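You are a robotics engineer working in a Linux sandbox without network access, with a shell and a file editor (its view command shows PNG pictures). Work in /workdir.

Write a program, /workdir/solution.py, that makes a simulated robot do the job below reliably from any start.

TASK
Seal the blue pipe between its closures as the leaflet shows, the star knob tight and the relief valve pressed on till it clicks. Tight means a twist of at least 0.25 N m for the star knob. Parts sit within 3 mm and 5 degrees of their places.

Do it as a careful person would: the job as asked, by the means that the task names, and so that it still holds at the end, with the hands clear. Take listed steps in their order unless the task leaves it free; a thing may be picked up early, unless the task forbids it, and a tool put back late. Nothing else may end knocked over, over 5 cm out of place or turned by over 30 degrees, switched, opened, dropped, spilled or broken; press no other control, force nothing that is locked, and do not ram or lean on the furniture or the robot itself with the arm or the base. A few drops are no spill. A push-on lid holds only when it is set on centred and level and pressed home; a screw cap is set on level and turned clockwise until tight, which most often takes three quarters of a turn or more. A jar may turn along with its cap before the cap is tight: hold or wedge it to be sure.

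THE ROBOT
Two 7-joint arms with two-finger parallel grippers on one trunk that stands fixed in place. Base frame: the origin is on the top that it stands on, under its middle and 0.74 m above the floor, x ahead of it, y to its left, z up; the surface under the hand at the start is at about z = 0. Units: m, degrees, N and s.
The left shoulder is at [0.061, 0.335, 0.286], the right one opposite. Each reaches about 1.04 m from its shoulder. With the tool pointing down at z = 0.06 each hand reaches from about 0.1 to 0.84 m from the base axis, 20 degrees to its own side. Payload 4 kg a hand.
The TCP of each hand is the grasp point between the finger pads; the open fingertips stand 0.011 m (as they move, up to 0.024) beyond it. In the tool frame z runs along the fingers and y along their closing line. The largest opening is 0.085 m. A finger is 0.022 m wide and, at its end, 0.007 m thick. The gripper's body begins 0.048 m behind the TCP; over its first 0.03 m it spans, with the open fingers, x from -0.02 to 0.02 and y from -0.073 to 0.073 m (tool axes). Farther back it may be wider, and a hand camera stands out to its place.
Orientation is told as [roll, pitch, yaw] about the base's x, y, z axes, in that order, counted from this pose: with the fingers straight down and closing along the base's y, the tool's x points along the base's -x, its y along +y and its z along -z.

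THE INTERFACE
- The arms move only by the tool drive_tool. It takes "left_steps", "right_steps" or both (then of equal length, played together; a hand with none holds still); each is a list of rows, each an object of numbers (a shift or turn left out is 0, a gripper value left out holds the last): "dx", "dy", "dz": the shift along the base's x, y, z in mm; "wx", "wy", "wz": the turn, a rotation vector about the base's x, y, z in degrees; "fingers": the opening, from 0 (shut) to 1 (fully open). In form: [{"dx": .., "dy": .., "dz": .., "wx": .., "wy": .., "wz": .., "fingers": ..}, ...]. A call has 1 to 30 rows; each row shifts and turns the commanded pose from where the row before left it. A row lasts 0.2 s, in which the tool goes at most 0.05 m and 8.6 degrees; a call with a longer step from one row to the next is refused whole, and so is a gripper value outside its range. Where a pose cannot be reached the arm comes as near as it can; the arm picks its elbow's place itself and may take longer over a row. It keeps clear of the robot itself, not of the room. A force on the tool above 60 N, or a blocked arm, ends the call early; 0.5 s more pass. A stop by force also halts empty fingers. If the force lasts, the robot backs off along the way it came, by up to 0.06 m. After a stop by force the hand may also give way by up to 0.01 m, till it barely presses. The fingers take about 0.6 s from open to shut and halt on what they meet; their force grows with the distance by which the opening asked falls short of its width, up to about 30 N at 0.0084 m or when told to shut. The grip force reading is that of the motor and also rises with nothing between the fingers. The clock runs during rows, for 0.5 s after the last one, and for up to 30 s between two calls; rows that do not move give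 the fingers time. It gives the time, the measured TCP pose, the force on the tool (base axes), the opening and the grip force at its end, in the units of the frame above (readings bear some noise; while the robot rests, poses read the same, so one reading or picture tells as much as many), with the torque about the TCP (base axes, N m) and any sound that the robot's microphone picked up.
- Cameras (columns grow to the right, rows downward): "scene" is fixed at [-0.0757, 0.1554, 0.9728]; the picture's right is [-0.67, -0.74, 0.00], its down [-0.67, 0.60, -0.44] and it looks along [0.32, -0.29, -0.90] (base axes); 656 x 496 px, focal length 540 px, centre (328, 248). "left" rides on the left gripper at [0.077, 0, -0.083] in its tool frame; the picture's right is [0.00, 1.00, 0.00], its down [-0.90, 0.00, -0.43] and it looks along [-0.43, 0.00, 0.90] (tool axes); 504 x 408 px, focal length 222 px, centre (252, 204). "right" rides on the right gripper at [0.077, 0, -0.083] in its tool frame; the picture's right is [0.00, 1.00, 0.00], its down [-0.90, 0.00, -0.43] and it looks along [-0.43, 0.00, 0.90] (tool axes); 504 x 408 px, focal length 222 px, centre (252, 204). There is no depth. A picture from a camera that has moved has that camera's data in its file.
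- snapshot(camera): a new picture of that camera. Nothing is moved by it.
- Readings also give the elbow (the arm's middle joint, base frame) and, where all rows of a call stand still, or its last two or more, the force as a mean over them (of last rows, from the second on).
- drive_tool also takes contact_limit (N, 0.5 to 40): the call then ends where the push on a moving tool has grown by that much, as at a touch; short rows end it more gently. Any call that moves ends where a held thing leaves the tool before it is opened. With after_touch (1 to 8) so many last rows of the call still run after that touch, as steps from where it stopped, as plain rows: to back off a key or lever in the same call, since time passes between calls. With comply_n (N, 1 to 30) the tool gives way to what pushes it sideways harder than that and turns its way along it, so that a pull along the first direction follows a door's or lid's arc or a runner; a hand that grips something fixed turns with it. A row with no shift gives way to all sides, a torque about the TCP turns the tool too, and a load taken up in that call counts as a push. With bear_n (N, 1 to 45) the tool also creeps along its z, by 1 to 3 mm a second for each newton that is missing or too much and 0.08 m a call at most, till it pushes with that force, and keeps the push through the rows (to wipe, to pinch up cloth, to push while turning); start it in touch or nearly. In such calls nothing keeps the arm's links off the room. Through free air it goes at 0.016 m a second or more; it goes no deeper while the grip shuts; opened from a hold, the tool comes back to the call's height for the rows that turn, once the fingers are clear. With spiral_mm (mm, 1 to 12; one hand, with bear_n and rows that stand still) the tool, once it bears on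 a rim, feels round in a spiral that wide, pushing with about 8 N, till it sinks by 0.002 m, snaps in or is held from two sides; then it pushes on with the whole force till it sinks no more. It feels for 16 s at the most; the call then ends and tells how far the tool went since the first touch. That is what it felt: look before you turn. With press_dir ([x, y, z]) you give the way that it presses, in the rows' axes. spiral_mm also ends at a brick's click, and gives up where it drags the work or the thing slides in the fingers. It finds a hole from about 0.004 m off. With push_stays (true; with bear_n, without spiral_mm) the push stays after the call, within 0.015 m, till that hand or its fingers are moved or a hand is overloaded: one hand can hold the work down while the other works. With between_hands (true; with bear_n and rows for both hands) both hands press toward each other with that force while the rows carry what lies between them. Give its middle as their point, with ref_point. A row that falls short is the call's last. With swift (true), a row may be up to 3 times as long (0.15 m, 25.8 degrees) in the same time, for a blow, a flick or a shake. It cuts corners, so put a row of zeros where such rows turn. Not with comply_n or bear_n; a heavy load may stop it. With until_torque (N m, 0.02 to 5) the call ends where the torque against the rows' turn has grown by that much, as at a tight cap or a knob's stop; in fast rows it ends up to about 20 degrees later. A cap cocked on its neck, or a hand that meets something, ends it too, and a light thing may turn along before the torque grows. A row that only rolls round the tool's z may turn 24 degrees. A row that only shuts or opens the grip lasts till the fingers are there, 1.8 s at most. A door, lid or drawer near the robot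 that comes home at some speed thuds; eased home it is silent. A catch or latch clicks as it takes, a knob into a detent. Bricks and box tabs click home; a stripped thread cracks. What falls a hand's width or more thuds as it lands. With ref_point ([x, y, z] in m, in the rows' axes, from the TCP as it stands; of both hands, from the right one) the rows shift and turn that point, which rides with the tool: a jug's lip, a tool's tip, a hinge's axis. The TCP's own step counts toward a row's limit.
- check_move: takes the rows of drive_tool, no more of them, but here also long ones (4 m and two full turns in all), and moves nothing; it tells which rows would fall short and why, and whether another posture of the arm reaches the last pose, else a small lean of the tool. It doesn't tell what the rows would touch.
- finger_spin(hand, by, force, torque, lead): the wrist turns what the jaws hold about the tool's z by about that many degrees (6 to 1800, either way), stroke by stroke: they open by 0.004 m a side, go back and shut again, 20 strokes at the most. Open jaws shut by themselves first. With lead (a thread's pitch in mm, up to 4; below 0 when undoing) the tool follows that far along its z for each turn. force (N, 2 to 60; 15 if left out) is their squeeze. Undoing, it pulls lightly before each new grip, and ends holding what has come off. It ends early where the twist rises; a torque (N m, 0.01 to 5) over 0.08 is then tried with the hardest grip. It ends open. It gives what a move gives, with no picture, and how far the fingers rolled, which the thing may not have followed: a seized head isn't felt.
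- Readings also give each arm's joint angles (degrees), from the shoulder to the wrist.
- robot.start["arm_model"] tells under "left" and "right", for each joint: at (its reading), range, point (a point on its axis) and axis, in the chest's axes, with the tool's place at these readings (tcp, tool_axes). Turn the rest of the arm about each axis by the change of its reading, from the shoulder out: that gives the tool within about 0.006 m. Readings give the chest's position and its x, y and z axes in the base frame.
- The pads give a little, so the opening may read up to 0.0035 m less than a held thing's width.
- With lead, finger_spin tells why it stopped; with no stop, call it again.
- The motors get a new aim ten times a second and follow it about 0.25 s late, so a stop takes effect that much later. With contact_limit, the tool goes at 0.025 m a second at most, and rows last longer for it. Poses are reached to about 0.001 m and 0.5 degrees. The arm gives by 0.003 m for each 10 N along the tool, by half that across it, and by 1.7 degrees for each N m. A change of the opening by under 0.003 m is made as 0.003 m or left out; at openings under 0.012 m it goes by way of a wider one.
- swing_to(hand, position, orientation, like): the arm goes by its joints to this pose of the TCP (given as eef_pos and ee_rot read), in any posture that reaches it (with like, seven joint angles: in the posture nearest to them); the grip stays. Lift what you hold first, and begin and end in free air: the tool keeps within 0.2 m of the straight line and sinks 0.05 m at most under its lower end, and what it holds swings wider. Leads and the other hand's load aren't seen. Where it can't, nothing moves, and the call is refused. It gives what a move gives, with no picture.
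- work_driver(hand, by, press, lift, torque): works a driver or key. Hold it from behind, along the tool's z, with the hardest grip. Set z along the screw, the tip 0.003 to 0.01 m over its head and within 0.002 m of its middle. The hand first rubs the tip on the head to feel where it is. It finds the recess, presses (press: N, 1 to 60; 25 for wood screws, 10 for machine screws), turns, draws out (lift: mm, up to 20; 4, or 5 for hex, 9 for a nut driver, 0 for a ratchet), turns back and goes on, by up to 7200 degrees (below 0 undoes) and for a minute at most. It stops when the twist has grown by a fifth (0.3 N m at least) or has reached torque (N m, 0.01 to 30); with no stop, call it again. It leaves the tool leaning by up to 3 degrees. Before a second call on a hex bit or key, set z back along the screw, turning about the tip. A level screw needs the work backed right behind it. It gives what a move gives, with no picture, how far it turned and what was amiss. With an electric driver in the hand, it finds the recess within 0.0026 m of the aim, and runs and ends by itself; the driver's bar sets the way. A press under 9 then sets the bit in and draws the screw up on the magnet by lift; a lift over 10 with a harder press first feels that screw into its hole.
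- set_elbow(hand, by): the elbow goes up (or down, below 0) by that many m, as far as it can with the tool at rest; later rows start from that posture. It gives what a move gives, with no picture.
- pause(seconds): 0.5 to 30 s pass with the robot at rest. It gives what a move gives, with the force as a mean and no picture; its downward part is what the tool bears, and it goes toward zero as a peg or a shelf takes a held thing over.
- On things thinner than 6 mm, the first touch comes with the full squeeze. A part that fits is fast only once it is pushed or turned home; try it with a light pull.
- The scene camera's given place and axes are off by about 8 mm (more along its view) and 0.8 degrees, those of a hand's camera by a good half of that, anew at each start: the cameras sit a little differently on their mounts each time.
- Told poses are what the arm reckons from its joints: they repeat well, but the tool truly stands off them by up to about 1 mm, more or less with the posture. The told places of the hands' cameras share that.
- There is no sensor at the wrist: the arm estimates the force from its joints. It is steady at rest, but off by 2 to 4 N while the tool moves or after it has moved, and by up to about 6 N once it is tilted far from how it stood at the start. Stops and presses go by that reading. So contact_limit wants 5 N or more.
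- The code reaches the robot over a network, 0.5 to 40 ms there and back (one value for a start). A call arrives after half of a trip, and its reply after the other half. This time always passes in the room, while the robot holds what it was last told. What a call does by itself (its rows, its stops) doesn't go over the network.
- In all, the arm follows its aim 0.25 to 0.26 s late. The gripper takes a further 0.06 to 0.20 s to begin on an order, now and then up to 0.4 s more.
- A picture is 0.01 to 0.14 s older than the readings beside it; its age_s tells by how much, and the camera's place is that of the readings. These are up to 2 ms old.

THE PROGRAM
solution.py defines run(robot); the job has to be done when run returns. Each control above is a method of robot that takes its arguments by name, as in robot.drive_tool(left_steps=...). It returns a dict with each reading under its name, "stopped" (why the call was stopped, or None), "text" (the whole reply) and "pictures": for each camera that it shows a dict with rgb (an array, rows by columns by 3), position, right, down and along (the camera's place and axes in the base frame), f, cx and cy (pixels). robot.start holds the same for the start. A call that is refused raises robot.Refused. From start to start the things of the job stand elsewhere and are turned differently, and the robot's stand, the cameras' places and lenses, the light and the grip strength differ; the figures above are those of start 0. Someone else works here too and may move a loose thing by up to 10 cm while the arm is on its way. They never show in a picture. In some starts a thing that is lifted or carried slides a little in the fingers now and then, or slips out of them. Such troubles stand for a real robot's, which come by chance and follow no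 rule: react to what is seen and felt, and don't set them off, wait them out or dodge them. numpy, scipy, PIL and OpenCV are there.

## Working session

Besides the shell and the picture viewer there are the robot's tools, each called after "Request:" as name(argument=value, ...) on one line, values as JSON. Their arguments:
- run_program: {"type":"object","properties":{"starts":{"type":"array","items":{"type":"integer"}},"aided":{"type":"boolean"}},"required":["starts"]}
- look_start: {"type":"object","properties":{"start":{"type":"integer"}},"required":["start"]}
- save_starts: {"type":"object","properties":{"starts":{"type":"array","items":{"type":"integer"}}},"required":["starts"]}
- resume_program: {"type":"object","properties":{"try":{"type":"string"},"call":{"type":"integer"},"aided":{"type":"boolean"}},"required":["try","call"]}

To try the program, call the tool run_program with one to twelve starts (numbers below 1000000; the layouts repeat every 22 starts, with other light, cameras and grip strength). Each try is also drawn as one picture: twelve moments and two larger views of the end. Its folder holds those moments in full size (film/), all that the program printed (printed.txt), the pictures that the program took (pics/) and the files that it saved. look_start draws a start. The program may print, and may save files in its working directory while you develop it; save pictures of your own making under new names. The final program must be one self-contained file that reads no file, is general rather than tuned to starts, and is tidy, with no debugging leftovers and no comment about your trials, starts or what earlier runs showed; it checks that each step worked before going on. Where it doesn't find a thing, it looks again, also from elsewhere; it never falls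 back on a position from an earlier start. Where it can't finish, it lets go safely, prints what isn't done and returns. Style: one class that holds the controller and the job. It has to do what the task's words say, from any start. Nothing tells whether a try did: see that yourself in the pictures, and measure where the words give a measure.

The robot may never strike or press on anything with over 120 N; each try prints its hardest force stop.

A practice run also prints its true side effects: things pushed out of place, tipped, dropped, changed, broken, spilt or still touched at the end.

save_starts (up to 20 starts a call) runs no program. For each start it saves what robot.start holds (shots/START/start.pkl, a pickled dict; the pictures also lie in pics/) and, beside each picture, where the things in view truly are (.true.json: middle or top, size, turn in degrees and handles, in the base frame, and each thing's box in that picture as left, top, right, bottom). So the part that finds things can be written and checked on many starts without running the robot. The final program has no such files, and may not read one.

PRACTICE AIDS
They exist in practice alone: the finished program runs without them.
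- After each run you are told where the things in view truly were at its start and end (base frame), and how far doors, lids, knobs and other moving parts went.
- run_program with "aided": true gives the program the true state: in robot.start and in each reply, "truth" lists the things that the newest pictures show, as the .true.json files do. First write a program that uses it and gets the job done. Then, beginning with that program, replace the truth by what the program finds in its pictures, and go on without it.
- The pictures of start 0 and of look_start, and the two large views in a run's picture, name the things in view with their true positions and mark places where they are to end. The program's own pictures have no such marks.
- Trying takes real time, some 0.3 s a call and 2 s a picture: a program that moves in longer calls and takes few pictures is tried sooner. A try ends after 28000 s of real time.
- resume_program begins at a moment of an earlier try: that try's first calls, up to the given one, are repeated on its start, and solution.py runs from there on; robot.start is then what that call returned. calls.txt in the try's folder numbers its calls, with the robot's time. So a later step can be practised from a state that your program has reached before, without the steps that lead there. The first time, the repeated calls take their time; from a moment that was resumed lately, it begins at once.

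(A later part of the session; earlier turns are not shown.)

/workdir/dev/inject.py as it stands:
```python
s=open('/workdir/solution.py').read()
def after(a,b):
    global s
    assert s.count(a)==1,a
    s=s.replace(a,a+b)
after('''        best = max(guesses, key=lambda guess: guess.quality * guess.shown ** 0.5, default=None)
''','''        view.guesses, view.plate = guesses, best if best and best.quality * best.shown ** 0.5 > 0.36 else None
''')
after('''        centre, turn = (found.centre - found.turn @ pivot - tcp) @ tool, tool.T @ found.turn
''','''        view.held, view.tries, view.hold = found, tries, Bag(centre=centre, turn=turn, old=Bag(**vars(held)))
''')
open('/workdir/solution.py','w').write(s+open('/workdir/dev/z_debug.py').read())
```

```bash
cd /workdir; ls; ls dev; wc -l src/*.py; cat dev/mk.sh
```

```text
dev
pics
runs
shots
solution.py
src
start0
S.npy
am6.py
c1.py
c2.py
c3.py
c4.py
cache.py
cal.pkl
collect.py
core1.py
crop.py
data.py
det.pkl
ed.py
exp1.py
fitgrip.py
g1.py
g10.py
g2.py
g3.py
g4.py
g5.py
g6.py
g7.py
g8.py
g9.py
h1.py
h2.py
h3.py
h4.py
h5.py
h6.py
i1.py
inject.py
job1.py
job2.py
kin0.py
lib0.py
m1.py
m2.py
meas.py
mk.sh
mkres.py
mont.py
mt.py
n2.py
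n3.py
n4.py
near.pkl
near.py
o1.py
o2.py
o3.py
o4.py
o5.py
o6.py
o7.py
o8.py
o9.py
off.py
ov.py
ov2.py
ovh.py
p1.py
pl1.py
q1.py
q2.py
q3.py
q4.py
q5.py
q6.py
q7.py
q8.py
q9.py
r1.py
r2.py
r3.py
r4.py
replay.py
rows.pkl
rows2.pkl
rows3.pkl
s1.py
s2.py
scenes.pkl
scenes.py
show.sh
tr.py
tri.py
truth.py
u1.py
u2.py
u3.py
u4.py
u5.py
v1.py
v10.py
v2.py
v3.py
v4.py
v5.py
v6.py
v7.py
v8.py
v9.py
vis1.py
z_debug.py
z_drag.py
z_drop.py
z_edge.py
z_flip.py
z_lean.py
z_nudge.py
z_pass.py
z_seal.py
z_torque.py
   628 src/a_head.py
   130 src/b_robot.py
   185 src/c_see.py
   270 src/d_move.py
   627 src/e_job.py
  1840 total
#!/bin/bash
cd /workdir; cat src/[a-e]_*.py > solution.py
[ "$1" = final ] || python3 dev/inject.py
python3 -c "import ast;ast.parse(open('/workdir/solution.py').read())" && awk 'length>120{print FILENAME": "FNR" too long"}' src/*.py
```

```bash
cd /workdir; cat src/a_head.py src/b_robot.py
```

```text
"""Assembles the pipe pressure test rig in the order of its leaflet.

Parts are found by colour and measured by fitting their outlines to single pictures. The arms travel above
everything on the bench and come down only along straight lines that were checked for clearance.
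Lengths are in metres, except in the tables of shapes, which are in millimetres.
"""
from contextlib import suppress
from itertools import product

import cv2
import numpy as np
from scipy.spatial.transform import Rotation


class Bag:
    """A record of named values."""

    def __init__(self, **values):
        vars(self).update(values)


class Setback(Exception):
    """A step did not work out and has to be begun again."""


class NoWay(Setback):
    """An arm cannot travel to a posture. Nothing has been touched."""


# Geometry

UP = np.array([0.0, 0.0, 1.0])
FLAT = np.array([1.0, 1.0, 0.0])


def unit(vectors):
    return vectors / np.maximum(np.linalg.norm(vectors, axis=-1, keepdims=True), 1e-12)


def turned(yaw, pitch=0.0, roll=0.0):
    return Rotation.from_euler("xyz", np.stack(np.broadcast_arrays(roll, pitch, yaw), -1), degrees=True).as_matrix()


def heading(vector):
    return np.degrees(np.arctan2(vector[1], vector[0]))


def angle_between(one, other):
    return np.degrees(np.arccos(np.clip(one @ other, -1, 1)))


def levelled(axis, rotation):
    """The rotation nearest to this one that points the axis straight up."""
    normal = np.cross(rotation @ axis, UP)
    return Rotation.from_rotvec(unit(normal) * angle_between(rotation @ axis, UP), degrees=True).as_matrix() @ rotation


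def from_segment(points, start, end):
    span = np.subtract(end, start) + 1e-9
    share = np.clip(((points - start) * span).sum(-1) / (span * span).sum(-1), 0, 1)
    return np.linalg.norm(points - start - share[..., None] * span, axis=-1)


def lathe(*profile, x=0.0, y=0.0, sides=36):
    """Corners of a convex turned shape, from (radius, height) pairs."""
    angles = np.pi / 2 + np.arange(sides) * 2 * np.pi / sides
    return np.vstack([np.c_[x + r * np.cos(angles), y + r * np.sin(angles), np.full(sides, z)]
                      for r, z in profile]) / 1000


def block(xs, ys, zs):
    return np.stack(np.meshgrid(xs, ys, zs), -1).reshape(-1, 3) / 1000


def body(colour, *pieces, kind="solid"):
    """Convex pieces whose joint outline shows in pictures; other kinds are a "bore" and single "edges"."""
    return Bag(colour=colour, pieces=pieces, kind=kind)


def drum(centre, axis, radius, length):
    """The signed distance from a cylinder, as a function of points."""
    def distance(points):
        along = (points - centre) @ axis
        across = np.sqrt(np.maximum(((points - centre) ** 2).sum(-1) - along ** 2, 0)) - radius
        along = np.abs(along) - length / 2
        return np.hypot(np.maximum(along, 0), np.maximum(across, 0)) + np.minimum(np.maximum(along, across), 0)
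    return distance


def wedge(pose, faces):
    """The signed distance from a convex solid with faces (nx, ny, nz, offset), as a function of points."""
    faces = np.array(faces, float)
    return lambda points: ((points - pose.centre) @ (pose.turn @ faces[:, :3].T) - faces[:, 3]).max(-1)


# The robot

HANDS = ("left", "right")
OTHER = {"left": "right", "right": "left"}
WITHOUT_PADS, WITH_PADS = slice(38), slice(52)  # Which of an arm's balls have to keep clear of an obstacle.
FINGERS_DOWN = np.diag([-1.0, 1.0, -1.0])
FULL_OPENING = 0.085
PAD_HALF_WIDTH = 0.011
LEVERS = np.array([0.5, 0.55, 0.4, 0.45, 0.25, 0.3, 0.08])  # About how far each joint moves the hand per radian.
# The trunk as capsules (start, end, radius), and the edges of an open finger in the tool frame.
TRUNK = [((0, 0, 0), (0, 0, 0.02), 0.06), ((-0.09, 0, 0.09), (0.055, 0, 0.09), 0.036),
         ((0, 0, 0.1), (-0.165, 0, 0.71), 0.03), ((-0.13, -0.07, 0.82), (-0.13, 0.07, 0.82), 0.09)]
OPEN_FINGER = np.reshape([
    (-10.73, 42.6, -23.99, -10.67, 42.6, 4.99), (-5.44, 42.6, 10.9, 5.75, 42.6, 10.88),
    (10.42, 42.56, 8.31, 9.91, 48.82, 9.19), (7.06, 55.92, -4.81, 7.03, 56, -21.31),
    (10.72, 25.1, -53.58, 10.35, 33.68, -43.54), (10.38, 8.45, -48.41, 10.27, 14.87, -48.35),
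    (10.39, 1.34, -50.16, 10.37, 6.84, -48.67), (10.56, 15.25, -49.05, 10.47, 15.28, -50.49),
    (8.15, 16.93, -50.02, 7.84, 20.6, -51.7), (7.4, 60.95, -31.31, 7.39, 66.32, -33.28),
    (8.52, 20.55, -52.23, 8.25, 22.91, -54.25)], (-1, 2, 3)) / 1000
OPEN_JAWS = body("dark", *OPEN_FINGER, *OPEN_FINGER[:, ::-1] * (1, -1, 1), kind="edges")


def pointing(yaw, tilt, roll=0.0):
    """The tool's rotation, counted from the fingers pointing straight down."""
    return turned(yaw, tilt, roll) @ FINGERS_DOWN


def fingertip(width):
    """How far the fingers reach beyond the TCP at this opening."""
    return 0.011 + 0.92 * (np.sqrt(0.0572 ** 2 - (width / 2 - 0.0047) ** 2) - 0.0429)


def toe(rotation, half_width):
    """The lowest point of the shut fingers, in the tool frame."""
    return np.array([half_width * np.clip(-rotation[2, 0] / 0.1, -1, 1), 0, fingertip(0)])


def hand_balls(width):
    """Balls (x, y, z, radius) that fill the hand in the tool frame: those of the pads, and all others."""
    tip, half = fingertip(width), width / 2
    pad = [(x, half + 0.0035, tip - back, 0.0045) for x in (-0.007, 0.007) for back in (0.004, 0.016, 0.03)]
    pad += [(0, half + 0.007, tip - 0.024, 0.008)]
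    side = [(0, half + 0.012, tip - 0.046, 0.016), (0, half + 0.016, tip - 0.064, 0.018), (0, 0.046, -0.075, 0.02),
            (0, 0.014, -0.068, 0.02), (0.05, 0.024, -0.172, 0.026), (-0.043, 0.008, -0.091, 0.016),
            (-0.043, 0.008, -0.107, 0.016)]
    middle = [(0.082, 0, -0.096, 0.02), (0.055, 0, -0.112, 0.012), (0.022, 0, -0.105, 0.017),
              (-0.022, 0, -0.105, 0.017), (0, 0, -0.122, 0.042), (0, 0, -0.16, 0.043), (0, 0, -0.2, 0.043),
              (0, 0, -0.24, 0.043), (0, 0, -0.275, 0.048), (0, 0, -0.31, 0.054)]
    mirror = (1, -1, 1, 1)
    return np.vstack([pad, np.multiply(pad, mirror)]), np.vstack([side, np.multiply(side, mirror), middle])


def hand_pieces(width):
    """Convex pieces of the hand, in the tool frame, that stand in its own camera's picture."""
    tip, half = 1000 * fingertip(width), 500 * width
    pad = block((-11, 11), (half, half + 13), (tip - 38, tip))
    link = np.vstack([block((-14, 14), (half, half + 26), tip - 40), block((-19, 19), (12, 66), -66)])
    return [pad, link, pad * (1, -1, 1), link * (1, -1, 1), block((-20, 20), (-45, 45), (-70, -50))]


# The things of the job

def part(name, colour, radius, length, *pieces, bore=(), pitches=(0, 90), usual=1, spins=(0,), count=1, alike=False,
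         underside=None):
    """A round part about its z axis. It rests at one of the pitches, mostly the first; alike ends may be swapped.

    Its underside may be marked by a coloured ring, which shows once that side faces the camera well enough.
    """
    bodies = [body(colour, *pieces)] + [body(colour, *bore, kind="bore")] * bool(bore)
    return Bag(name=name, colour=colour, radius=radius / 1000, length=length / 1000, bodies=bodies,
               corners=np.vstack(pieces), pitches=pitches, usual=usual, spins=spins, count=count, alike=alike,
               slender=length > 2 * radius, underside=underside)


SEAL = part("seal", "black", 20, 16, lathe((20, -8), (20, 0)), lathe((15.7, 0), (15.7, 6), (14, 8)),
            bore=(lathe((11.7, -8)), lathe((12, 8))), pitches=(0, 180, 90), usual=2, count=2)
CORE = part("filler core", "cream", 10.5, 114, lathe((10.5, -57), (10.5, 56), (9.5, 57)), alike=True)
PIPE = part("pipe", "blue", 20, 120, lathe((20, -60), (20, 60)), alike=True)
CLOSURE = part("top closure", "red", 26, 20, lathe((26, -10), (26, 9), (25, 10)), pitches=(0, 90, 180),
               underside=Bag(colour="dark", circles=[lathe((radius, -9)) for radius in (19.5, 20.5, 21.5)],
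                             beside=lathe((16, -6)), facing=0.3))
KNOB = part("star knob", "black", 19, 23, lathe((16.3, -1), (16.3, 9.4), (14.4, 11.5)), lathe((9, -11.5), (9, 0)),
            *(lathe((7.5, -1), (7.5, 9.4), (5.6, 11.5), x=-11.9, sides=16) @ turned(72 * lobe) for lobe in range(5)),
            pitches=(0, 53, 90, 180), spins=(0, 24, 48),
            underside=Bag(colour="brass", circles=[lathe((7, -11.5)), lathe((6, -8))], beside=lathe((14, 0)),
                          facing=-0.2))
VALVE = part("relief valve", "brass", 11, 40, lathe((9.9, -20), (11.2, -18.7), (11.2, -7.3), (9.9, -6)),
             lathe((8.7, -10), (8.7, 14)), lathe((9.5, 10), (10.8, 11.3), (10.8, 18.7), (9.5, 20)),
             pitches=(0, 90, 180), usual=2)
PEG = part("peg", "blue", 30, 8, lathe((30, -4), (30, 4)), pitches=(0,))
PIN = Bag(radius=0.005, length=0.058)  # A cylinder about the peg's middle that takes in its pin.
PARTS = (SEAL, PEG, CORE, PIPE, CLOSURE, KNOB, VALVE)
LEANS = (35, 60, 120, 145)  # About such are the pitches of a short part that fell and leans on something.

ROD = Bag(x=-0.022, radius=0.004, top=0.187)
NIPPLE = Bag(x=0.058, radius=0.01, top=0.04)
PLATE_TOP = 0.02
PLATE_FACES = [(1, 0, 0, 0.08), (-1, 0, 0, 0.08), (0, 1, 0, 0.045), (0, -1, 0, 0.045), (0, 0, 1, PLATE_TOP)]
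PLATE_HOLES = [(x, y) for x in (-70, 70) for y in (-35, 35)]
PLATE_BODIES = [body("black", *(lathe((4, 20), x=x, y=y, sides=16) for x, y in PLATE_HOLES)),
                body(None, block((-79.5, 79.5), (-44.5, 44.5), 19))]
NIPPLE_BODY = body("brass", lathe((10, 20), (10, 26), x=58, sides=6), lathe((5, 26), (5, 38), (3.5, 40), x=58))
PLATE_MARKS = [("brass", lathe((0, 28), x=58, sides=1)[0], lathe((22, 28), x=58, sides=8))] + [
    ("black", lathe((0, 20), x=x, y=y, sides=1)[0], lathe((7.5, 20), x=x, y=y, sides=8)) for x, y in PLATE_HOLES]

LEAFLET_LEAN = turned(0, 0, 60)
LEAFLET_FACES = [(1, 0, 0, 0.21), (-1, 0, 0, 0.21), (0, 1, 0, 0.193), (*LEAFLET_LEAN[:, 2], 0), (0, 0, 1, 0.265)]
LEAFLET_SHEET = block(np.linspace(-210, 210, 8), np.linspace(0, 305, 6), 0) @ LEAFLET_LEAN.T
LEAFLET_MARKS = [(colour, LEAFLET_LEAN @ (x, y, 0) / 1000, lathe((ring, 0), x=x, y=y, sides=8) @ LEAFLET_LEAN.T)
                 for colour, x, y, ring in [
                     ("red", -51, 138, 26), ("red", 50, 105, 26), ("red", -11, 172, 16), ("red", -109, 70, 18),
                     ("blue", -109, 42, 22), ("blue", 148, 232, 22), ("blue", 120, 140, 28), ("blue", -154, 104, 24),
                     ("brass", 147, 42, 18), ("brass", 155, 140, 18), ("black", -154, 140, 22),
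                     ("black", 50, 141, 20), ("black", -51, 226, 24), ("black", -113, 172, 16),
                     ("black", 92, 172, 16), ("black", -11, 262, 16), ("black", -155, 199, 24),
                     ("black", 85, 42, 28)]]
WALL_VIEWS = 10  # So many pictures settle where the wall is.
# The strip along the wall where bottles and boxes stand, and rows of spots across it.
STRIP_FACES = [(0, -1, 0, 0.15), (0, 0, 1, 0.18)]
STRIP_ROWS = np.array([block(along, np.arange(-135, -44, 15), 0) for along in range(-1100, 1101, 10)])


# The steps and how their parts are held

CLUTTER = 0.205  # Nothing loose is higher than this.
CRUISE = 0.235  # Hands and their loads travel at least this high.
STANDOFF = 0.08  # The hands wait this far apart before and after one takes a part from the other.
TIGHTENING_TORQUE = 0.45
AROUND = np.vstack([np.zeros(3), turned([0, 180, 60, 240, 120, 300])[:, :, 0]])
SLANTS = (0, -15, 15, -30, 30, -38, 38, -45, 45, -55, 55, -65, 65)  # Below 0, the hand's camera is on the low side.
LYING_SLANTS = (90, -90, 75, -75, 105, -105)
NUDGING_TILTS = (0, -20, 20, -35, 35, -50, 50)
# What may have become of a part between the pads: it stayed, it slid down, or it swivelled.
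SLIPS = [Bag(drop=0, swivel=0, spread=(0.0002, 0.0007, 0.0002, 0.01, 0.004), reaches=(4, 3), doubt=0)] + [
    Bag(drop=drop, swivel=0, spread=(0.0005, 0.0007, 0.002, 0.01, 0.02), reaches=(8, 4, 3), doubt=0.07)
    for drop in (0.002, 0.007, 0.013)] + [
    Bag(drop=0, swivel=swivel, spread=(0.004, 0.0007, 0.002, 0.01, 0.2), reaches=(16, 8, 4, 3), doubt=0.15)
    for swivel in (0, -30, 30)]


def task(name, kind, post, foot, width, low, deep=0, proud=0, play=0, sunk=0, catches=False, flipped=False, force=10,
         slants=SLANTS):
    """A step of the leaflet.

    The part's foot ends at this height, and stands proud of it until it is turned or pressed home. It has this play
    on its post, and is sunk this far into a socket, on whose rim it may catch.
    It is held where it has this width, the fingers this low above its foot and this deep past its axis.
    """
    return Bag(name=name, kind=kind, post=post, foot=foot / 1000, rest=(foot + proud) / 1000, width=width / 1000,
               low=low / 1000, deep=deep / 1000, play=play / 1000, rim=(foot + sunk) / 1000 if sunk else 0,
               catches=catches, turn=turned(0, 180 * flipped), force=force, slants=slants,
               squeeze=(width - 7) / 1000 if kind is SEAL else 0)


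STEPS = [task("lower seal", SEAL, ROD, foot=20, width=31.4, low=8.5, play=7, sunk=4.5, catches=True,
              slants=(-38, -45, -55, -65)),
         task("filler core", CORE, ROD, foot=20, width=21, low=98, deep=8),
         task("pipe", PIPE, ROD, foot=28, width=40, low=100, deep=8, play=5),
         task("upper seal", SEAL, ROD, foot=140, width=40, low=9.5, play=7, sunk=8, flipped=True),
         task("top closure", CLOSURE, ROD, foot=152, width=52, low=5),
         task("star knob", KNOB, ROD, foot=172, width=36, low=10, proud=7, force=6, slants=(0,)),
         task("relief valve", VALVE, NIPPLE, foot=28, width=21.4, low=26, proud=5.5)]


def inverted(step):
    """The step as it would be for its part upside down."""
    if step.kind is SEAL:
        return next(other for other in STEPS if other.kind is SEAL and other is not step)
    return Bag(**{**vars(step), "turn": turned(0, 180), "low": 0.003 if step.kind is KNOB else step.low})


def lies(turn):
    """Whether a part that is turned so rests on its side or leans."""
    return abs(turn[2, 2]) < 0.97


def hold_for(step, hand, slant, lying=False):
    """The part's pose in the tool frame at which the tool has this slant once the part is upright.

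    A slender part that is lying is taken so that the fingers clear the bench.
    """
    kind, tip, upright = step.kind, fingertip(step.width), pointing(0, slant)
    if lying and kind.slender:
        sine, cosine = np.abs(upright[2, [2, 0]])
        anchor = np.array([0, 0, tip - min((kind.radius - 0.002 - PAD_HALF_WIDTH * sine) / cosine, 0.008)])
        height = kind.length - 0.014
    else:
        anchor = np.array([0 if step.deep else -0.008 * np.clip(slant / 20, -1, 1), 0, tip - step.deep])
        lowest = min(upright[2] @ (x, 0, tip) for x in (-PAD_HALF_WIDTH, PAD_HALF_WIDTH))
        height = step.low + upright[2] @ anchor - lowest
    return Bag(hand=hand, centre=anchor + (kind.length / 2 - height) * upright[2], turn=upright.T @ step.turn)


def stances(thing, top, slant):
    """The tool's rotations for taking a thing whose top points this way with such a slant.
< truncated lines 291-487 >
....vstack([middle, ring]) @ turns.transpose(0, 2, 1)
        like = sample(view.like[colour], project(view, points))
        contrast = like[:, 0] - np.sort(like[:, 1:], 1)[:, -3]
        score += np.where(visible(view, points[:, 0]), np.clip(2 * contrast, 0, 1.2) - 0.2, 0)
    return score


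def match(view, marks, random):
    """The best pose on the bench for a pattern of marks, taking each coloured patch for one of them."""
    best, yaws = Bag(score=0.0), np.arange(0.0, 360.0, 2.0)
    for colour in {mark[0] for mark in marks} & {"red", "brass"}:
        for blob in blobs(view, colour, view.cover > 0):
            for middle in (mark[1] for mark in marks if mark[0] == colour):
                spot = at_height(view, centroid(blob), middle[2])
                if np.linalg.norm(spot) < 1.2:
                    centres = spot - turned(yaws) @ middle
                    scores = spotted(view, marks, centres, yaws)
                    if scores.max() > best.score:
                        best = Bag(score=scores.max(), centre=centres[scores.argmax()], yaw=yaws[scores.argmax()])
    if best.score > 0:
        size = np.mean([np.linalg.norm(ring - middle, axis=1).mean() for _, middle, ring in marks])
        centres = best.centre + 0.25 * size * random.normal(size=(600, 3)) * FLAT
        yaws = best.yaw + 100 * size * random.normal(size=600)
        scores = spotted(view, marks, centres, yaws)
        top = np.argsort(-scores)[:12]
        best = Bag(score=scores.max(), centre=centres[top].mean(0), turn=turned(yaws[top].mean()))
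    return best


def on_plate(plate, point):
    """Whether the point lies over the base plate."""
    return bool(plate) and wedge(plate, PLATE_FACES[:4])(point) < 0


def sunk_in(plate, thing):
    """Whether a part as it was sighted would clearly reach into the base plate."""
    corners = thing.centre + thing.kind.corners @ thing.turn.T
    return bool(plate) and wedge(plate, PLATE_FACES)(corners).min() < -0.004 - thing.error - plate.error


def resting(view, kind, blob, turn, floor=None):
    """The part put down so that it covers the patch, and how well it does. One that fell may be on the base plate."""
    if floor is None:
        raised = kind in view.fallen and resting(view, kind, blob, turn, PLATE_TOP)
        return raised if raised and on_plate(view.known_plate, raised.centre) else resting(view, kind, blob, turn, 0)
    corners = kind.corners @ turn.T
    pixel = aim = centroid(blob)
    for _ in range(2):
        centre = at_height(view, pixel, floor - corners[:, 2].min())
        polygon = cv2.convexHull(project(view, centre + corners).astype(np.float32))
        pixel = pixel + aim - centroid(polygon)
    shared = cv2.intersectConvexConvex(blob, polygon)[0]
    overlap = shared / (cv2.contourArea(blob) + cv2.contourArea(polygon) - shared)
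    return Bag(kind=kind, centre=centre, turn=turn, overlap=overlap)


def rests(view, kind, blob):
    """The ways in which a part may rest to make this patch."""
    if kind is CORE:
        guess = resting(view, kind, blob, np.eye(3), PEG.length)
        around = project(view, guess.centre * FLAT + lathe((21, 8), sides=12))
        if np.median(sample(view.like[PEG.colour], around)) > 0.2:
            return [guess]
    guesses, pitches = [], kind.pitches + LEANS * (kind in view.fallen and not kind.slender)
    for pitch in pitches if resting(view, kind, blob, np.eye(3)).overlap > 0.15 else ():
        yaws = range(0, 360, 30) if pitch % 90 else [0]
        if pitch == 90:
            yaw = max(range(0, 180, 15), key=lambda a: resting(view, kind, blob, turned(a, 90)).overlap)
            yaws = [yaw] if kind.alike else [yaw, yaw + 180]
        guesses += [resting(view, kind, blob, turned(yaw, pitch) @ turned(spin))
                    for yaw, spin in product(yaws, kind.spins)]
    return guesses


def uncertainty(view, point):
    """How far off a point on the bench may be that is placed by this picture."""
    sight = point - view.origin
    return view.doubt * (sight @ sight) / max(-sight[2] - 0.03, 0.005)


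def ring_shows(view, thing):
    """How clearly (from -1 to 1) the ring on the part's underside shows, or 0 if it is not expected to."""
    ring = thing.kind.underside
    if not ring or unit(thing.centre - view.origin) @ thing.turn[:, 2] < ring.facing:
        return 0
    points = thing.centre + np.array([ring.beside, *ring.circles]) @ thing.turn.T
    like = likeness(sample(view.rgb, project(view, points)), ring.colour)
    return np.clip(np.median(like[1:].max(0) - like[0]) / 0.15 - 1.3, -1, 1)


def beyond_edge(view, point):
    """Whether the picture shows more of the dark floor than of the bench top around this point."""
    around = point * FLAT + lathe((40, 0))
    return np.mean(visible(view, around) & (likeness(sample(view.rgb, project(view, around)), "dark") > 1.4)) > 0.5


def measure(view, thing):
    """Fits a resting part to the picture.

    An unusual rest is believed less readily unless the part has fallen, and so is leaning on something.
    """
    kind, pitch = thing.kind, round(angle_between(thing.turn[:, 2], UP))
    leans = pitch not in kind.pitches
    roll, spin = 0.5 * (kind is KNOB and pitch == 90), 0.3 * (kind is KNOB or lies(thing.turn))
    found = fit(view, kind.bodies, thing.centre, thing.turn, [0.01, 0.01, 0, roll, 0.15 * leans, spin],
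                turned(heading(thing.turn[:, 2])))
    if leans:
        before, after = (kind.corners @ np.c_[thing.turn[2], found.turn[2]]).min(0)
        found.centre = at_height(view, project(view, found.centre), thing.centre[2] + before - after)
    found.kind, found.error = kind, uncertainty(view, found.centre) / max(found.shown, 0.1) ** 2
    unusual = leans or pitch not in kind.pitches[:kind.usual] and kind not in view.fallen
    found.credit = found.quality * (found.shown ** 0.5 + 0.4 * ring_shows(view, found)) - 0.12 * unusual
    found.credit -= 0.5 * beyond_edge(view, found.centre) + 0.3 * sunk_in(view.known_plate, found)
    return found


def same_rest(one, other):
    """Whether two sightings show the same kind of part with its axis the same way."""
    agreement = one.turn[:, 2] @ other.turn[:, 2]
    alike = one.kind is other.kind and lies(one.turn) == lies(other.turn)
    return alike and (abs(agreement) if one.kind.alike else agreement) > 0.8


def same_spot(one, other):
    """Whether two sightings are too near each other to be of different things."""
    reach = min(one.error + other.error + one.kind.radius, 0.06) if one.kind.colour == other.kind.colour else 0.015
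    return np.linalg.norm(one.centre - other.centre) < reach


def recognise(view, blob, kinds, known):
    """The part that explains a patch best. The lead that it has over its rivals is handed on between pictures."""
    guesses = [guess for kind in kinds for guess in rests(view, kind, blob)]
    least = max([0.62] + [guess.overlap - 0.15 for guess in guesses])
    found = [measure(view, guess) for guess in guesses if guess.overlap >= least]
    found += [measure(view, old) for old in known if old.kind in kinds and any(same_spot(old, new) for new in found)]
    for thing in found:
        thing.lead = thing.credit + max((old.lead for old in known if same_spot(old, thing) and same_rest(old, thing)),
                                        default=0)
    best = max(found, key=lambda thing: thing.lead, default=None)
    if best:
        best.lead = min([0.15] + [best.lead - rival.lead for rival in found if not same_rest(rival, best)])
    return best


class PipeTestJob:
    """Controls both arms and does the job."""

    def __init__(self, robot):
        self.robot, self.state = robot, robot.start
        self.random = np.random.default_rng(0)
        self.arms = {hand: self.read_arm(hand) for hand in HANDS}
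        self.mounts = {hand: Bag(pictures=[]) for hand in HANDS}
        self.plate = self.leaflet = self.wall = self.held = self.hold = None
        self.loose, self.seated, self.fallen, self.viewpoints, self.nudged_from = [], [], [], [], []
        self.dead_ends = {hand: [] for hand in HANDS}
        self.failures, self.clicked = 0, False
        centres, radii = (np.concatenate(both) for both in zip(*map(self.body_of, HANDS)))
        ways = turned(np.arange(0, 360, 30))[:, :, 0]
        extents = (centres @ ways.T + radii[:, None]).max(0).clip(0.3) + 0.04
        self.first_room = wedge(Bag(centre=0, turn=np.eye(3)), np.c_[ways, extents])
        self.search_around = (self.position("left") + self.position("right")) / 4

    # Readings and kinematics

    def position(self, hand):
        return np.array(self.state[hand + "_eef_pos"])

    def rotation(self, hand):
        roll, pitch, yaw = self.state[hand + "_ee_rot"]
        return pointing(yaw, pitch, roll)

    def joints(self, hand):
        return np.radians(self.state[hand + "_joint angles"])

    def width(self, hand):
        return self.state[hand + "_grip_width"]

    def grip_force(self, hand):
        return self.state[hand + "_grip_force"]

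    def upward_force(self, hand):
        return self.state[hand + "_contact_force"][2]

    def read_arm(self, hand):
        """The arm's model in the base frame."""
        model, chest = self.state["arm_model"][hand], np.array(self.state["chest position"])
        arm = Bag(at=np.radians(model["at"]), points=model["point"] + chest, axes=unit(np.array(model["axis"])),
                  tcp=model["tcp"] + chest, tool=Rotation.from_matrix(np.transpose(model["tool_axes"])).as_matrix())
        arm.low, arm.high = np.radians(model["range"]).T
        arm.cross = np.cross(np.eye(3), arm.axes[:, None])
        tcp, tool, points, axes = (x[0] for x in self.forward(arm, np.zeros((1, 7))))
        arm.shoulder = np.append(points[0, :2], points[1, 2])
        arm.lengths = np.diff([*points[1::2, 2], tcp[2]])
        arm.signs, arm.upright = np.sign(axes.sum(1)), tool
        return arm

    @staticmethod
    def forward(arm, joints):
        """TCP, tool axes, joint points and joint axes for each row of joint angles."""
        turn, shift = np.tile(np.eye(3), (len(joints), 1, 1)), np.zeros((len(joints), 3))
        points, axes = [], []
        for i, angle in enumerate((joints - arm.at).T[:, :, None, None]):
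            points.append(turn @ arm.points[i] + shift)
            axes.append(turn @ arm.axes[i])
            cross = arm.cross[i]
            turn = turn @ (np.eye(3) + np.sin(angle) * cross + (1 - np.cos(angle)) * (cross @ cross))
            shift = points[-1] - turn @ arm.points[i]
        return turn @ arm.tcp + shift, turn @ arm.tool, np.stack(points, 1), np.stack(axes, 1)

    def converge(self, arm, joints, position, rotation, rounds):
        """The nearest joint angles that reach the poses, and the room left to the limits (below 0: not reached)."""
        for step in range(rounds + 1):
            tcp, tool, points, axes = self.forward(arm, joints)
            error = np.hstack([position - tcp, np.cross(tool, rotation, axis=-2).sum(-1) / 2])
            if step < rounds:
                rates = np.concatenate([np.cross(axes, tcp[:, None] - points), axes], 2)
                normal = rates.transpose(0, 2, 1) @ rates + 2e-5 * np.eye(6)
                joints = joints + np.clip((rates @ np.linalg.solve(normal, error[..., None]))[..., 0], -0.3, 0.3)
        room = np.minimum(joints - arm.low, arm.high - joints).min(1)
        return joints, np.where(np.linalg.norm(error, axis=1) < 1e-3, room, -1.0)

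    def postures(self, arm, position, rotation, swivels=(0, -25, 25)):
        """Elbow-up solutions for the poses, and the index of the pose that each belongs to."""
        def euler(matrix, flip):
            sign = np.where(flip, -1.0, 1.0)
            return [np.arctan2(sign * matrix[:, 1, 2], sign * matrix[:, 0, 2]),
                    sign * np.arccos(np.clip(matrix[:, 2, 2], -1, 1)),
                    np.arctan2(sign * matrix[:, 2, 1], -sign * matrix[:, 2, 0])]

        upper, fore, hand = arm.lengths
        index, swivel, flip = (x.ravel() for x in np.meshgrid(np.arange(len(position)), np.radians(swivels), [0, 1]))
        reach = position[index] - hand * rotation[index, :, 2] - arm.shoulder
        span, along = np.linalg.norm(reach, axis=1, keepdims=True), unit(reach)
        cosine = np.clip((upper ** 2 + span ** 2 - fore ** 2) / (2 * upper * span), -1, 1)
        above = unit(UP - along * along[:, 2:])
        outward = np.cos(swivel)[:, None] * above + np.sin(swivel)[:, None] * np.cross(along, above)
        first = cosine * along + np.sqrt(1 - cosine ** 2) * outward
        second, hinge = unit(reach - upper * first), np.cross(outward, along)
        shoulder, elbow = (np.stack([np.cross(hinge, link), hinge, link], 2) for link in (first, second))
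        wrist = elbow.transpose(0, 2, 1) @ rotation[index] @ arm.upright.T
        bend = np.arccos(np.clip((first * second).sum(1), -1, 1))
        joints = arm.signs * np.stack([*euler(shoulder, shoulder[:, 2, 0] > 0), bend, *euler(wrist, flip)], 1)
        near = (bend > 0.3) & (np.abs(joints[:, 4]) < 2.4) & np.all((joints > arm.low) & (joints < arm.high), 1)
        index = index[near]
        joints, room = self.converge(arm, joints[near], position[index], rotation[index], 3)
        return joints[room > 0.06], index[room > 0.06]

    def track(self, arm, joints, shift):
        """The joint angles along a straight shift of the tool, and the least room to the limits on the way."""
        position, rotation = self.forward(arm, joints)[:2]
        count = int(np.linalg.norm(shift, axis=-1).max(initial=0) / 0.025) + 1
        path, room = [joints], np.ones(len(joints))
        for step in range(1, count + 1):
            joints, left = self.converge(arm, joints, position + shift * step / count, rotation, 2)
            smooth = (np.abs(joints - path[-1]).max(1) < 0.35) & (joints[:, 3] > 0.3)
            room = np.minimum(room, np.where(smooth, left, -1))
            path.append(joints)
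        return np.stack(path, 1), room

    def balls(self, hand, joints, width):
        """Balls that fill the upper arm (7), the forearm (7), the hand (24), its pads (14) and what it holds."""
        tcp, tool, points, _ = self.forward(self.arms[hand], joints)
        local = np.vstack(hand_balls(width)[::-1])
        if self.held and self.held.hand == hand:
            kind = self.held.kind
            along = np.linspace(-1, 1, 5)[:, None] * max(kind.length / 2 - kind.radius / 2, 0)
            local = np.vstack([local, np.c_[self.held.centre + along * self.held.turn[:, 2], [kind.radius] * 5]])
        share = np.linspace(0, 1, 8)[:-1, None]
        shoulder, elbow, wrist = (points[:, i, None] for i in (1, 3, 5))
        centres = np.concatenate([elbow + share * (shoulder - elbow), wrist + (1 - share) * (elbow - wrist),
                                  tcp[:, None] + local[:, :3] @ tool.transpose(0, 2, 1)], 1)
        return centres, np.concatenate([np.full(7, 0.055), [0.06], np.full(6, 0.046), local[:, 3]])
```

```bash
cd /workdir; sed -n 288,490p src/a_head.py
```

```text
def stances(thing, top, slant):
    """The tool's rotations for taking a thing whose top points this way with such a slant.

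    An upright star knob is taken with one lobe on one pad and two on the other.
    """
    if not lies(thing.turn):
        return pointing(heading(thing.turn[:, 0]) + np.arange(90, 450, 36 if thing.kind is KNOB else 15), slant)
    tilts = slant + np.array([1, -1]) * angle_between(top, UP)
    return pointing(heading(top) + np.array([0, 180]), tilts)[np.abs(tilts) < 58]


def righted(hold, goal, rotation):
    """The tool's rotation nearest to this one at which the held part stands or lies as at the goal."""
    axis = hold.turn[:, 2]
    return levelled(unit(axis * axis[2] - UP) if lies(goal.turn) else axis * goal.turn[2, 2], rotation)


def bulk(thing, margin=0.0):
    """The signed distance from a part, as a function of points."""
    return drum(thing.centre, thing.turn[:, 2], thing.kind.radius + margin, thing.kind.length)


def on_spot(kind, spot, turn):
    """The pose of a part that rests so on the bench."""
    return Bag(kind=kind, centre=spot - (kind.corners @ turn[2]).min() * UP, turn=turn)


# Pictures

# The logarithms of red over green and of green over blue, and the levels of likeness at which patches are cut out.
TINTS = {"red": (1.0, 0.26), "blue": (-0.3, -0.32), "cream": (0.09, 0.23), "brass": (0.23, 0.7)}
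BLOB_LEVELS = {"blue": (0.25, 0.55), "cream": (0.5,), "red": (0.4,), "brass": (0.55,), "black": (0.85, 1.3, 1.8)}
BALL = unit(block((-1, 0, 1), (-1, 0, 1), (-1, 0, 1))) * 1.05


def balanced(rgb):
    """The picture scaled so that the bench top is about (1, 1, 1)."""
    rgb = rgb.astype(np.float32) + 4
    some = rgb[::4, ::4].reshape(-1, 3)
    some = some[some.mean(1) >= np.median(some.mean(1))]
    tints, cast = np.log(some / some.mean(1, keepdims=True)), np.zeros(3)
    for spread in (0.2, 0.1, 0.05, 0.05):
        weights = np.exp(-((tints - cast) ** 2).sum(1) / spread ** 2) + 1e-12
        cast = weights @ tints / weights.sum()
    white = np.exp(cast) * np.average(some.mean(1), weights=weights)
    return cv2.GaussianBlur(rgb / white.astype(np.float32), (0, 0), 0.6)


def likeness(rgb, colour):
    """How much each pixel is of this colour: about 0 for the bench top, about 1 for the part."""
    logs = np.log(rgb)
    tint = logs[..., :2] - logs[..., 1:]
    if colour in ("dark", "black"):
        return -logs.mean(-1) / 0.6 - 2 * np.linalg.norm(tint, axis=-1) * (colour == "black")
    typical = np.array(TINTS[colour], np.float32)
    typical /= typical @ typical
    share, aside = tint @ typical, np.abs(tint[..., 0] * typical[1] - tint[..., 1] * typical[0])
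    return np.clip(np.minimum(share - aside, 3 - share), 0, 1)


def project(view, points):
    local = (points - view.origin) @ view.axes.T
    return (local[..., :2] / np.maximum(local[..., 2:], 1e-3) * view.focal + view.middle).clip(-9000, 9000)


def at_height(view, pixel, height):
    """The point at this height that the pixel shows."""
    ray = np.append((pixel - view.middle) / view.focal, 1) @ view.axes
    return view.origin + ray * (height - view.origin[2]) / min(ray[2], -0.02)


def sample(image, pixels, mode=cv2.INTER_LINEAR):
    flat = pixels.reshape(len(pixels), -1, 2).astype(np.float32)
    values = cv2.remap(image, flat, None, mode, borderMode=cv2.BORDER_REPLICATE)
    return values.reshape(pixels.shape[:-1] + image.shape[2:])


def cover(view, pieces, farthest=np.inf):
    """Notes that these convex pieces hide whatever lies beyond them."""
    for corners in pieces:
        distance = min(np.linalg.norm(corners - view.origin, axis=1).max(), farthest)
        corners = corners[(corners - view.origin) @ view.axes[2] > 0.008]
        if len(corners) > 2:
            polygon = cv2.convexHull(np.rint(project(view, corners)).astype(np.int32))
            (left, top), (right, bottom) = polygon.min((0, 1)).clip(0), (polygon.max((0, 1)) + 1).clip(0)
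            window = view.cover[top:bottom, left:right]
            if window.size:
                shade = cv2.fillConvexPoly(window.copy(), polygon - np.int32([left, top]), float(distance))
                np.minimum(window, shade, out=window)


def visible(view, points):
    pixels = project(view, points)
    inside = np.all((pixels > 2) & (pixels < np.array(view.cover.shape[::-1]) - 3), -1)
    return inside & (np.linalg.norm(points - view.origin, axis=-1) <= sample(view.cover, pixels, cv2.INTER_NEAREST))


def blobs(view, colour, free):
    """Convex outlines of the patches of one colour."""
    for level in BLOB_LEVELS[colour]:
        mask = ((view.like[colour] > level) & free).astype(np.uint8)
        for line in cv2.findContours(mask, cv2.RETR_LIST, cv2.CHAIN_APPROX_SIMPLE)[0]:
            if cv2.contourArea(line, True) < -8:
                yield cv2.convexHull(np.vstack([line + shift for shift in 0.45 * BALL[:, :2]]).astype(np.float32))


def centroid(polygon):
    moments = cv2.moments(polygon)
    return np.array([moments["m10"], moments["m01"]]) / max(moments["m00"], 1e-9)


def outline(view, shape, centre, turn):
    """Points on the outline of a body in space, and the outward direction at each in the picture."""
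    rings = []
    for piece in shape.pieces:
        corners = centre + piece @ turn.T
        if shape.kind != "edges":
            order = cv2.convexHull(project(view, corners).astype(np.float32), returnPoints=False)[:, 0]
            corners = corners[np.append(order, order[0])]
        pixels = project(view, corners)
        sides = np.diff(pixels, axis=0)
        normals = unit(sides[:, ::-1] * (1, -1))
        ends = np.append(0, np.cumsum(np.linalg.norm(sides, axis=1)))
        count = 12 if shape.kind == "edges" else int(np.clip(ends[-1] / 2.5, 8, 120))
        stops = (np.arange(count) + 0.5) / count * ends[-1]
        rings.append(Bag(points=np.stack([np.interp(stops, ends, values) for values in corners.T], 1),
                         outward=normals[np.searchsorted(ends, stops).clip(1, len(normals)) - 1],
                         normals=normals, offsets=(pixels[:-1] * normals).sum(1)))
    points, outward = np.vstack([ring.points for ring in rings]), np.vstack([ring.outward for ring in rings])
    owner = np.repeat(np.arange(len(rings)), [len(ring.points) for ring in rings])
    keep, pixels = np.ones(len(points), bool), project(view, points)
    for number, ring in enumerate(rings if shape.kind != "edges" else ()):
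        inside = (pixels @ ring.normals.T - ring.offsets).max(1) < 0
        keep &= (owner == number) | (inside == (shape.kind == "bore"))
    return points[keep], outward[keep] * (-1 if shape.kind == "bore" else 1)


def edges(view, colour, pixels, normals, reach):
    """How far along each normal the colour ends, and how clearly it does."""
    steps = np.arange(-reach - 2, reach + 2.1, 0.5)
    rays = pixels[:, None] + normals[:, None] * steps[:, None]
    sideways = 0.7 * normals[:, None, ::-1] * (1, -1)
    rgb = (sample(view.rgb, rays + sideways) + sample(view.rgb, rays - sideways)) / 2
    slope = np.linalg.norm(rgb[:, 2:] - rgb[:, :-2], axis=2)
    if colour is None:
        drop = np.clip(slope[:, 3:-3] / rgb[:, 4:-4].mean(2) / 0.12, 0, 1)
    else:
        like = likeness(rgb, colour)
        if colour == "blue":  # Its sheen leaves little colour at the pipe's dark rim.
            like = np.clip(likeness(rgb, "dark"), like, np.minimum(5 * like, 1))
        if colour == "black":  # The star knob has a hub of brass.
            like = np.maximum(like, likeness(rgb, "brass"))
        drop = np.clip(like[:, :-8] - like[:, 8:], 0, 1)
    rows = np.arange(len(pixels))[:, None]
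    best = (slope[:, 3:-3] * drop * np.exp(-(steps[4:-4] / reach) ** 2 / 2)).argmax(1)[:, None]
    near = best + np.arange(7)
    peak = np.maximum(slope[rows, near] - 0.6 * slope[rows, near].max(1, keepdims=True), 0) + 1e-9
    return (peak * steps[near + 1]).sum(1) / peak.sum(1), np.clip(2 * drop[rows, best][:, 0] - 0.4, 0, 1)


def fit(view, bodies, centre, turn, spread, frame=np.eye(3), reaches=(5, 3, 2), floor=-np.inf):
    """Moves the bodies until their outline, as far as it is above the floor, lies on the picture's edges.

    The spread tells how far they may be expected to shift along (m) and turn about (rad) the frame's axes.
    A seventh unknown takes up the blur that makes dark things look thinner.
    """
    prior = np.eye(7) / 0.4
    prior[:6, :6] = np.kron(np.eye(2), frame.T) / np.maximum(spread, 1e-6)[:, None]
    prior, moved = prior.T @ prior, np.zeros(7)
    for reach in reaches:
        rows, total = [], 0
        for shape in bodies:
            points, normals = outline(view, shape, centre, turn)
            total += len(points)
            shown = visible(view, points) & (points[:, 2] > floor) if len(points) else np.zeros(0, bool)
            if shown.any():
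                points, normals = points[shown], normals[shown]
                pixels, depth = project(view, points), (points - view.origin) @ view.axes[2:].T
                rate = np.c_[normals * view.focal, -((pixels - view.middle) * normals).sum(1)] @ view.axes / depth
                gaps, trust = edges(view, shape.colour, pixels, normals, reach)
                rows.append(np.c_[rate, np.cross(points - centre, rate), np.ones(len(rate)), gaps - moved[6], trust])
        if not rows:
            return Bag(centre=centre, turn=turn, quality=0.0, shown=0.0)
        rows, step = np.vstack(rows), np.zeros(7)
        rates, gaps, trust = rows[:, :7], rows[:, 7], rows[:, 8]
        for scale in reach * np.array([1, 0.5, 0.3, 0.3]):
            weighted = rates.T * trust / (1 + ((gaps - rates @ step) / scale) ** 2)
            step = np.linalg.solve(weighted @ rates + prior, weighted @ gaps - prior @ moved)
        moved += step
        centre, turn = centre + step[:3], Rotation.from_rotvec(step[3:6]).as_matrix() @ turn
    agreement = trust * np.exp(-((gaps - rates @ step) / 0.9) ** 2)
    return Bag(centre=centre, turn=turn, quality=agreement.sum() / (len(gaps) + 2), shown=len(gaps) / total)


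def spotted(view, marks, centres, yaws):
    """For each pose on the bench, how many of the marks stand out from the ring around them."""
    turns, score = turned(yaws), np.zeros(len(yaws))
    for colour, middle, ring in marks:
        points = centres[:, None] + np.vstack([middle, ring]) @ turns.transpose(0, 2, 1)
        like = sample(view.like[colour], project(view, points))
        contrast = like[:, 0] - np.sort(like[:, 1:], 1)[:, -3]
        score += np.where(visible(view, points[:, 0]), np.clip(2 * contrast, 0, 1.2) - 0.2, 0)
```

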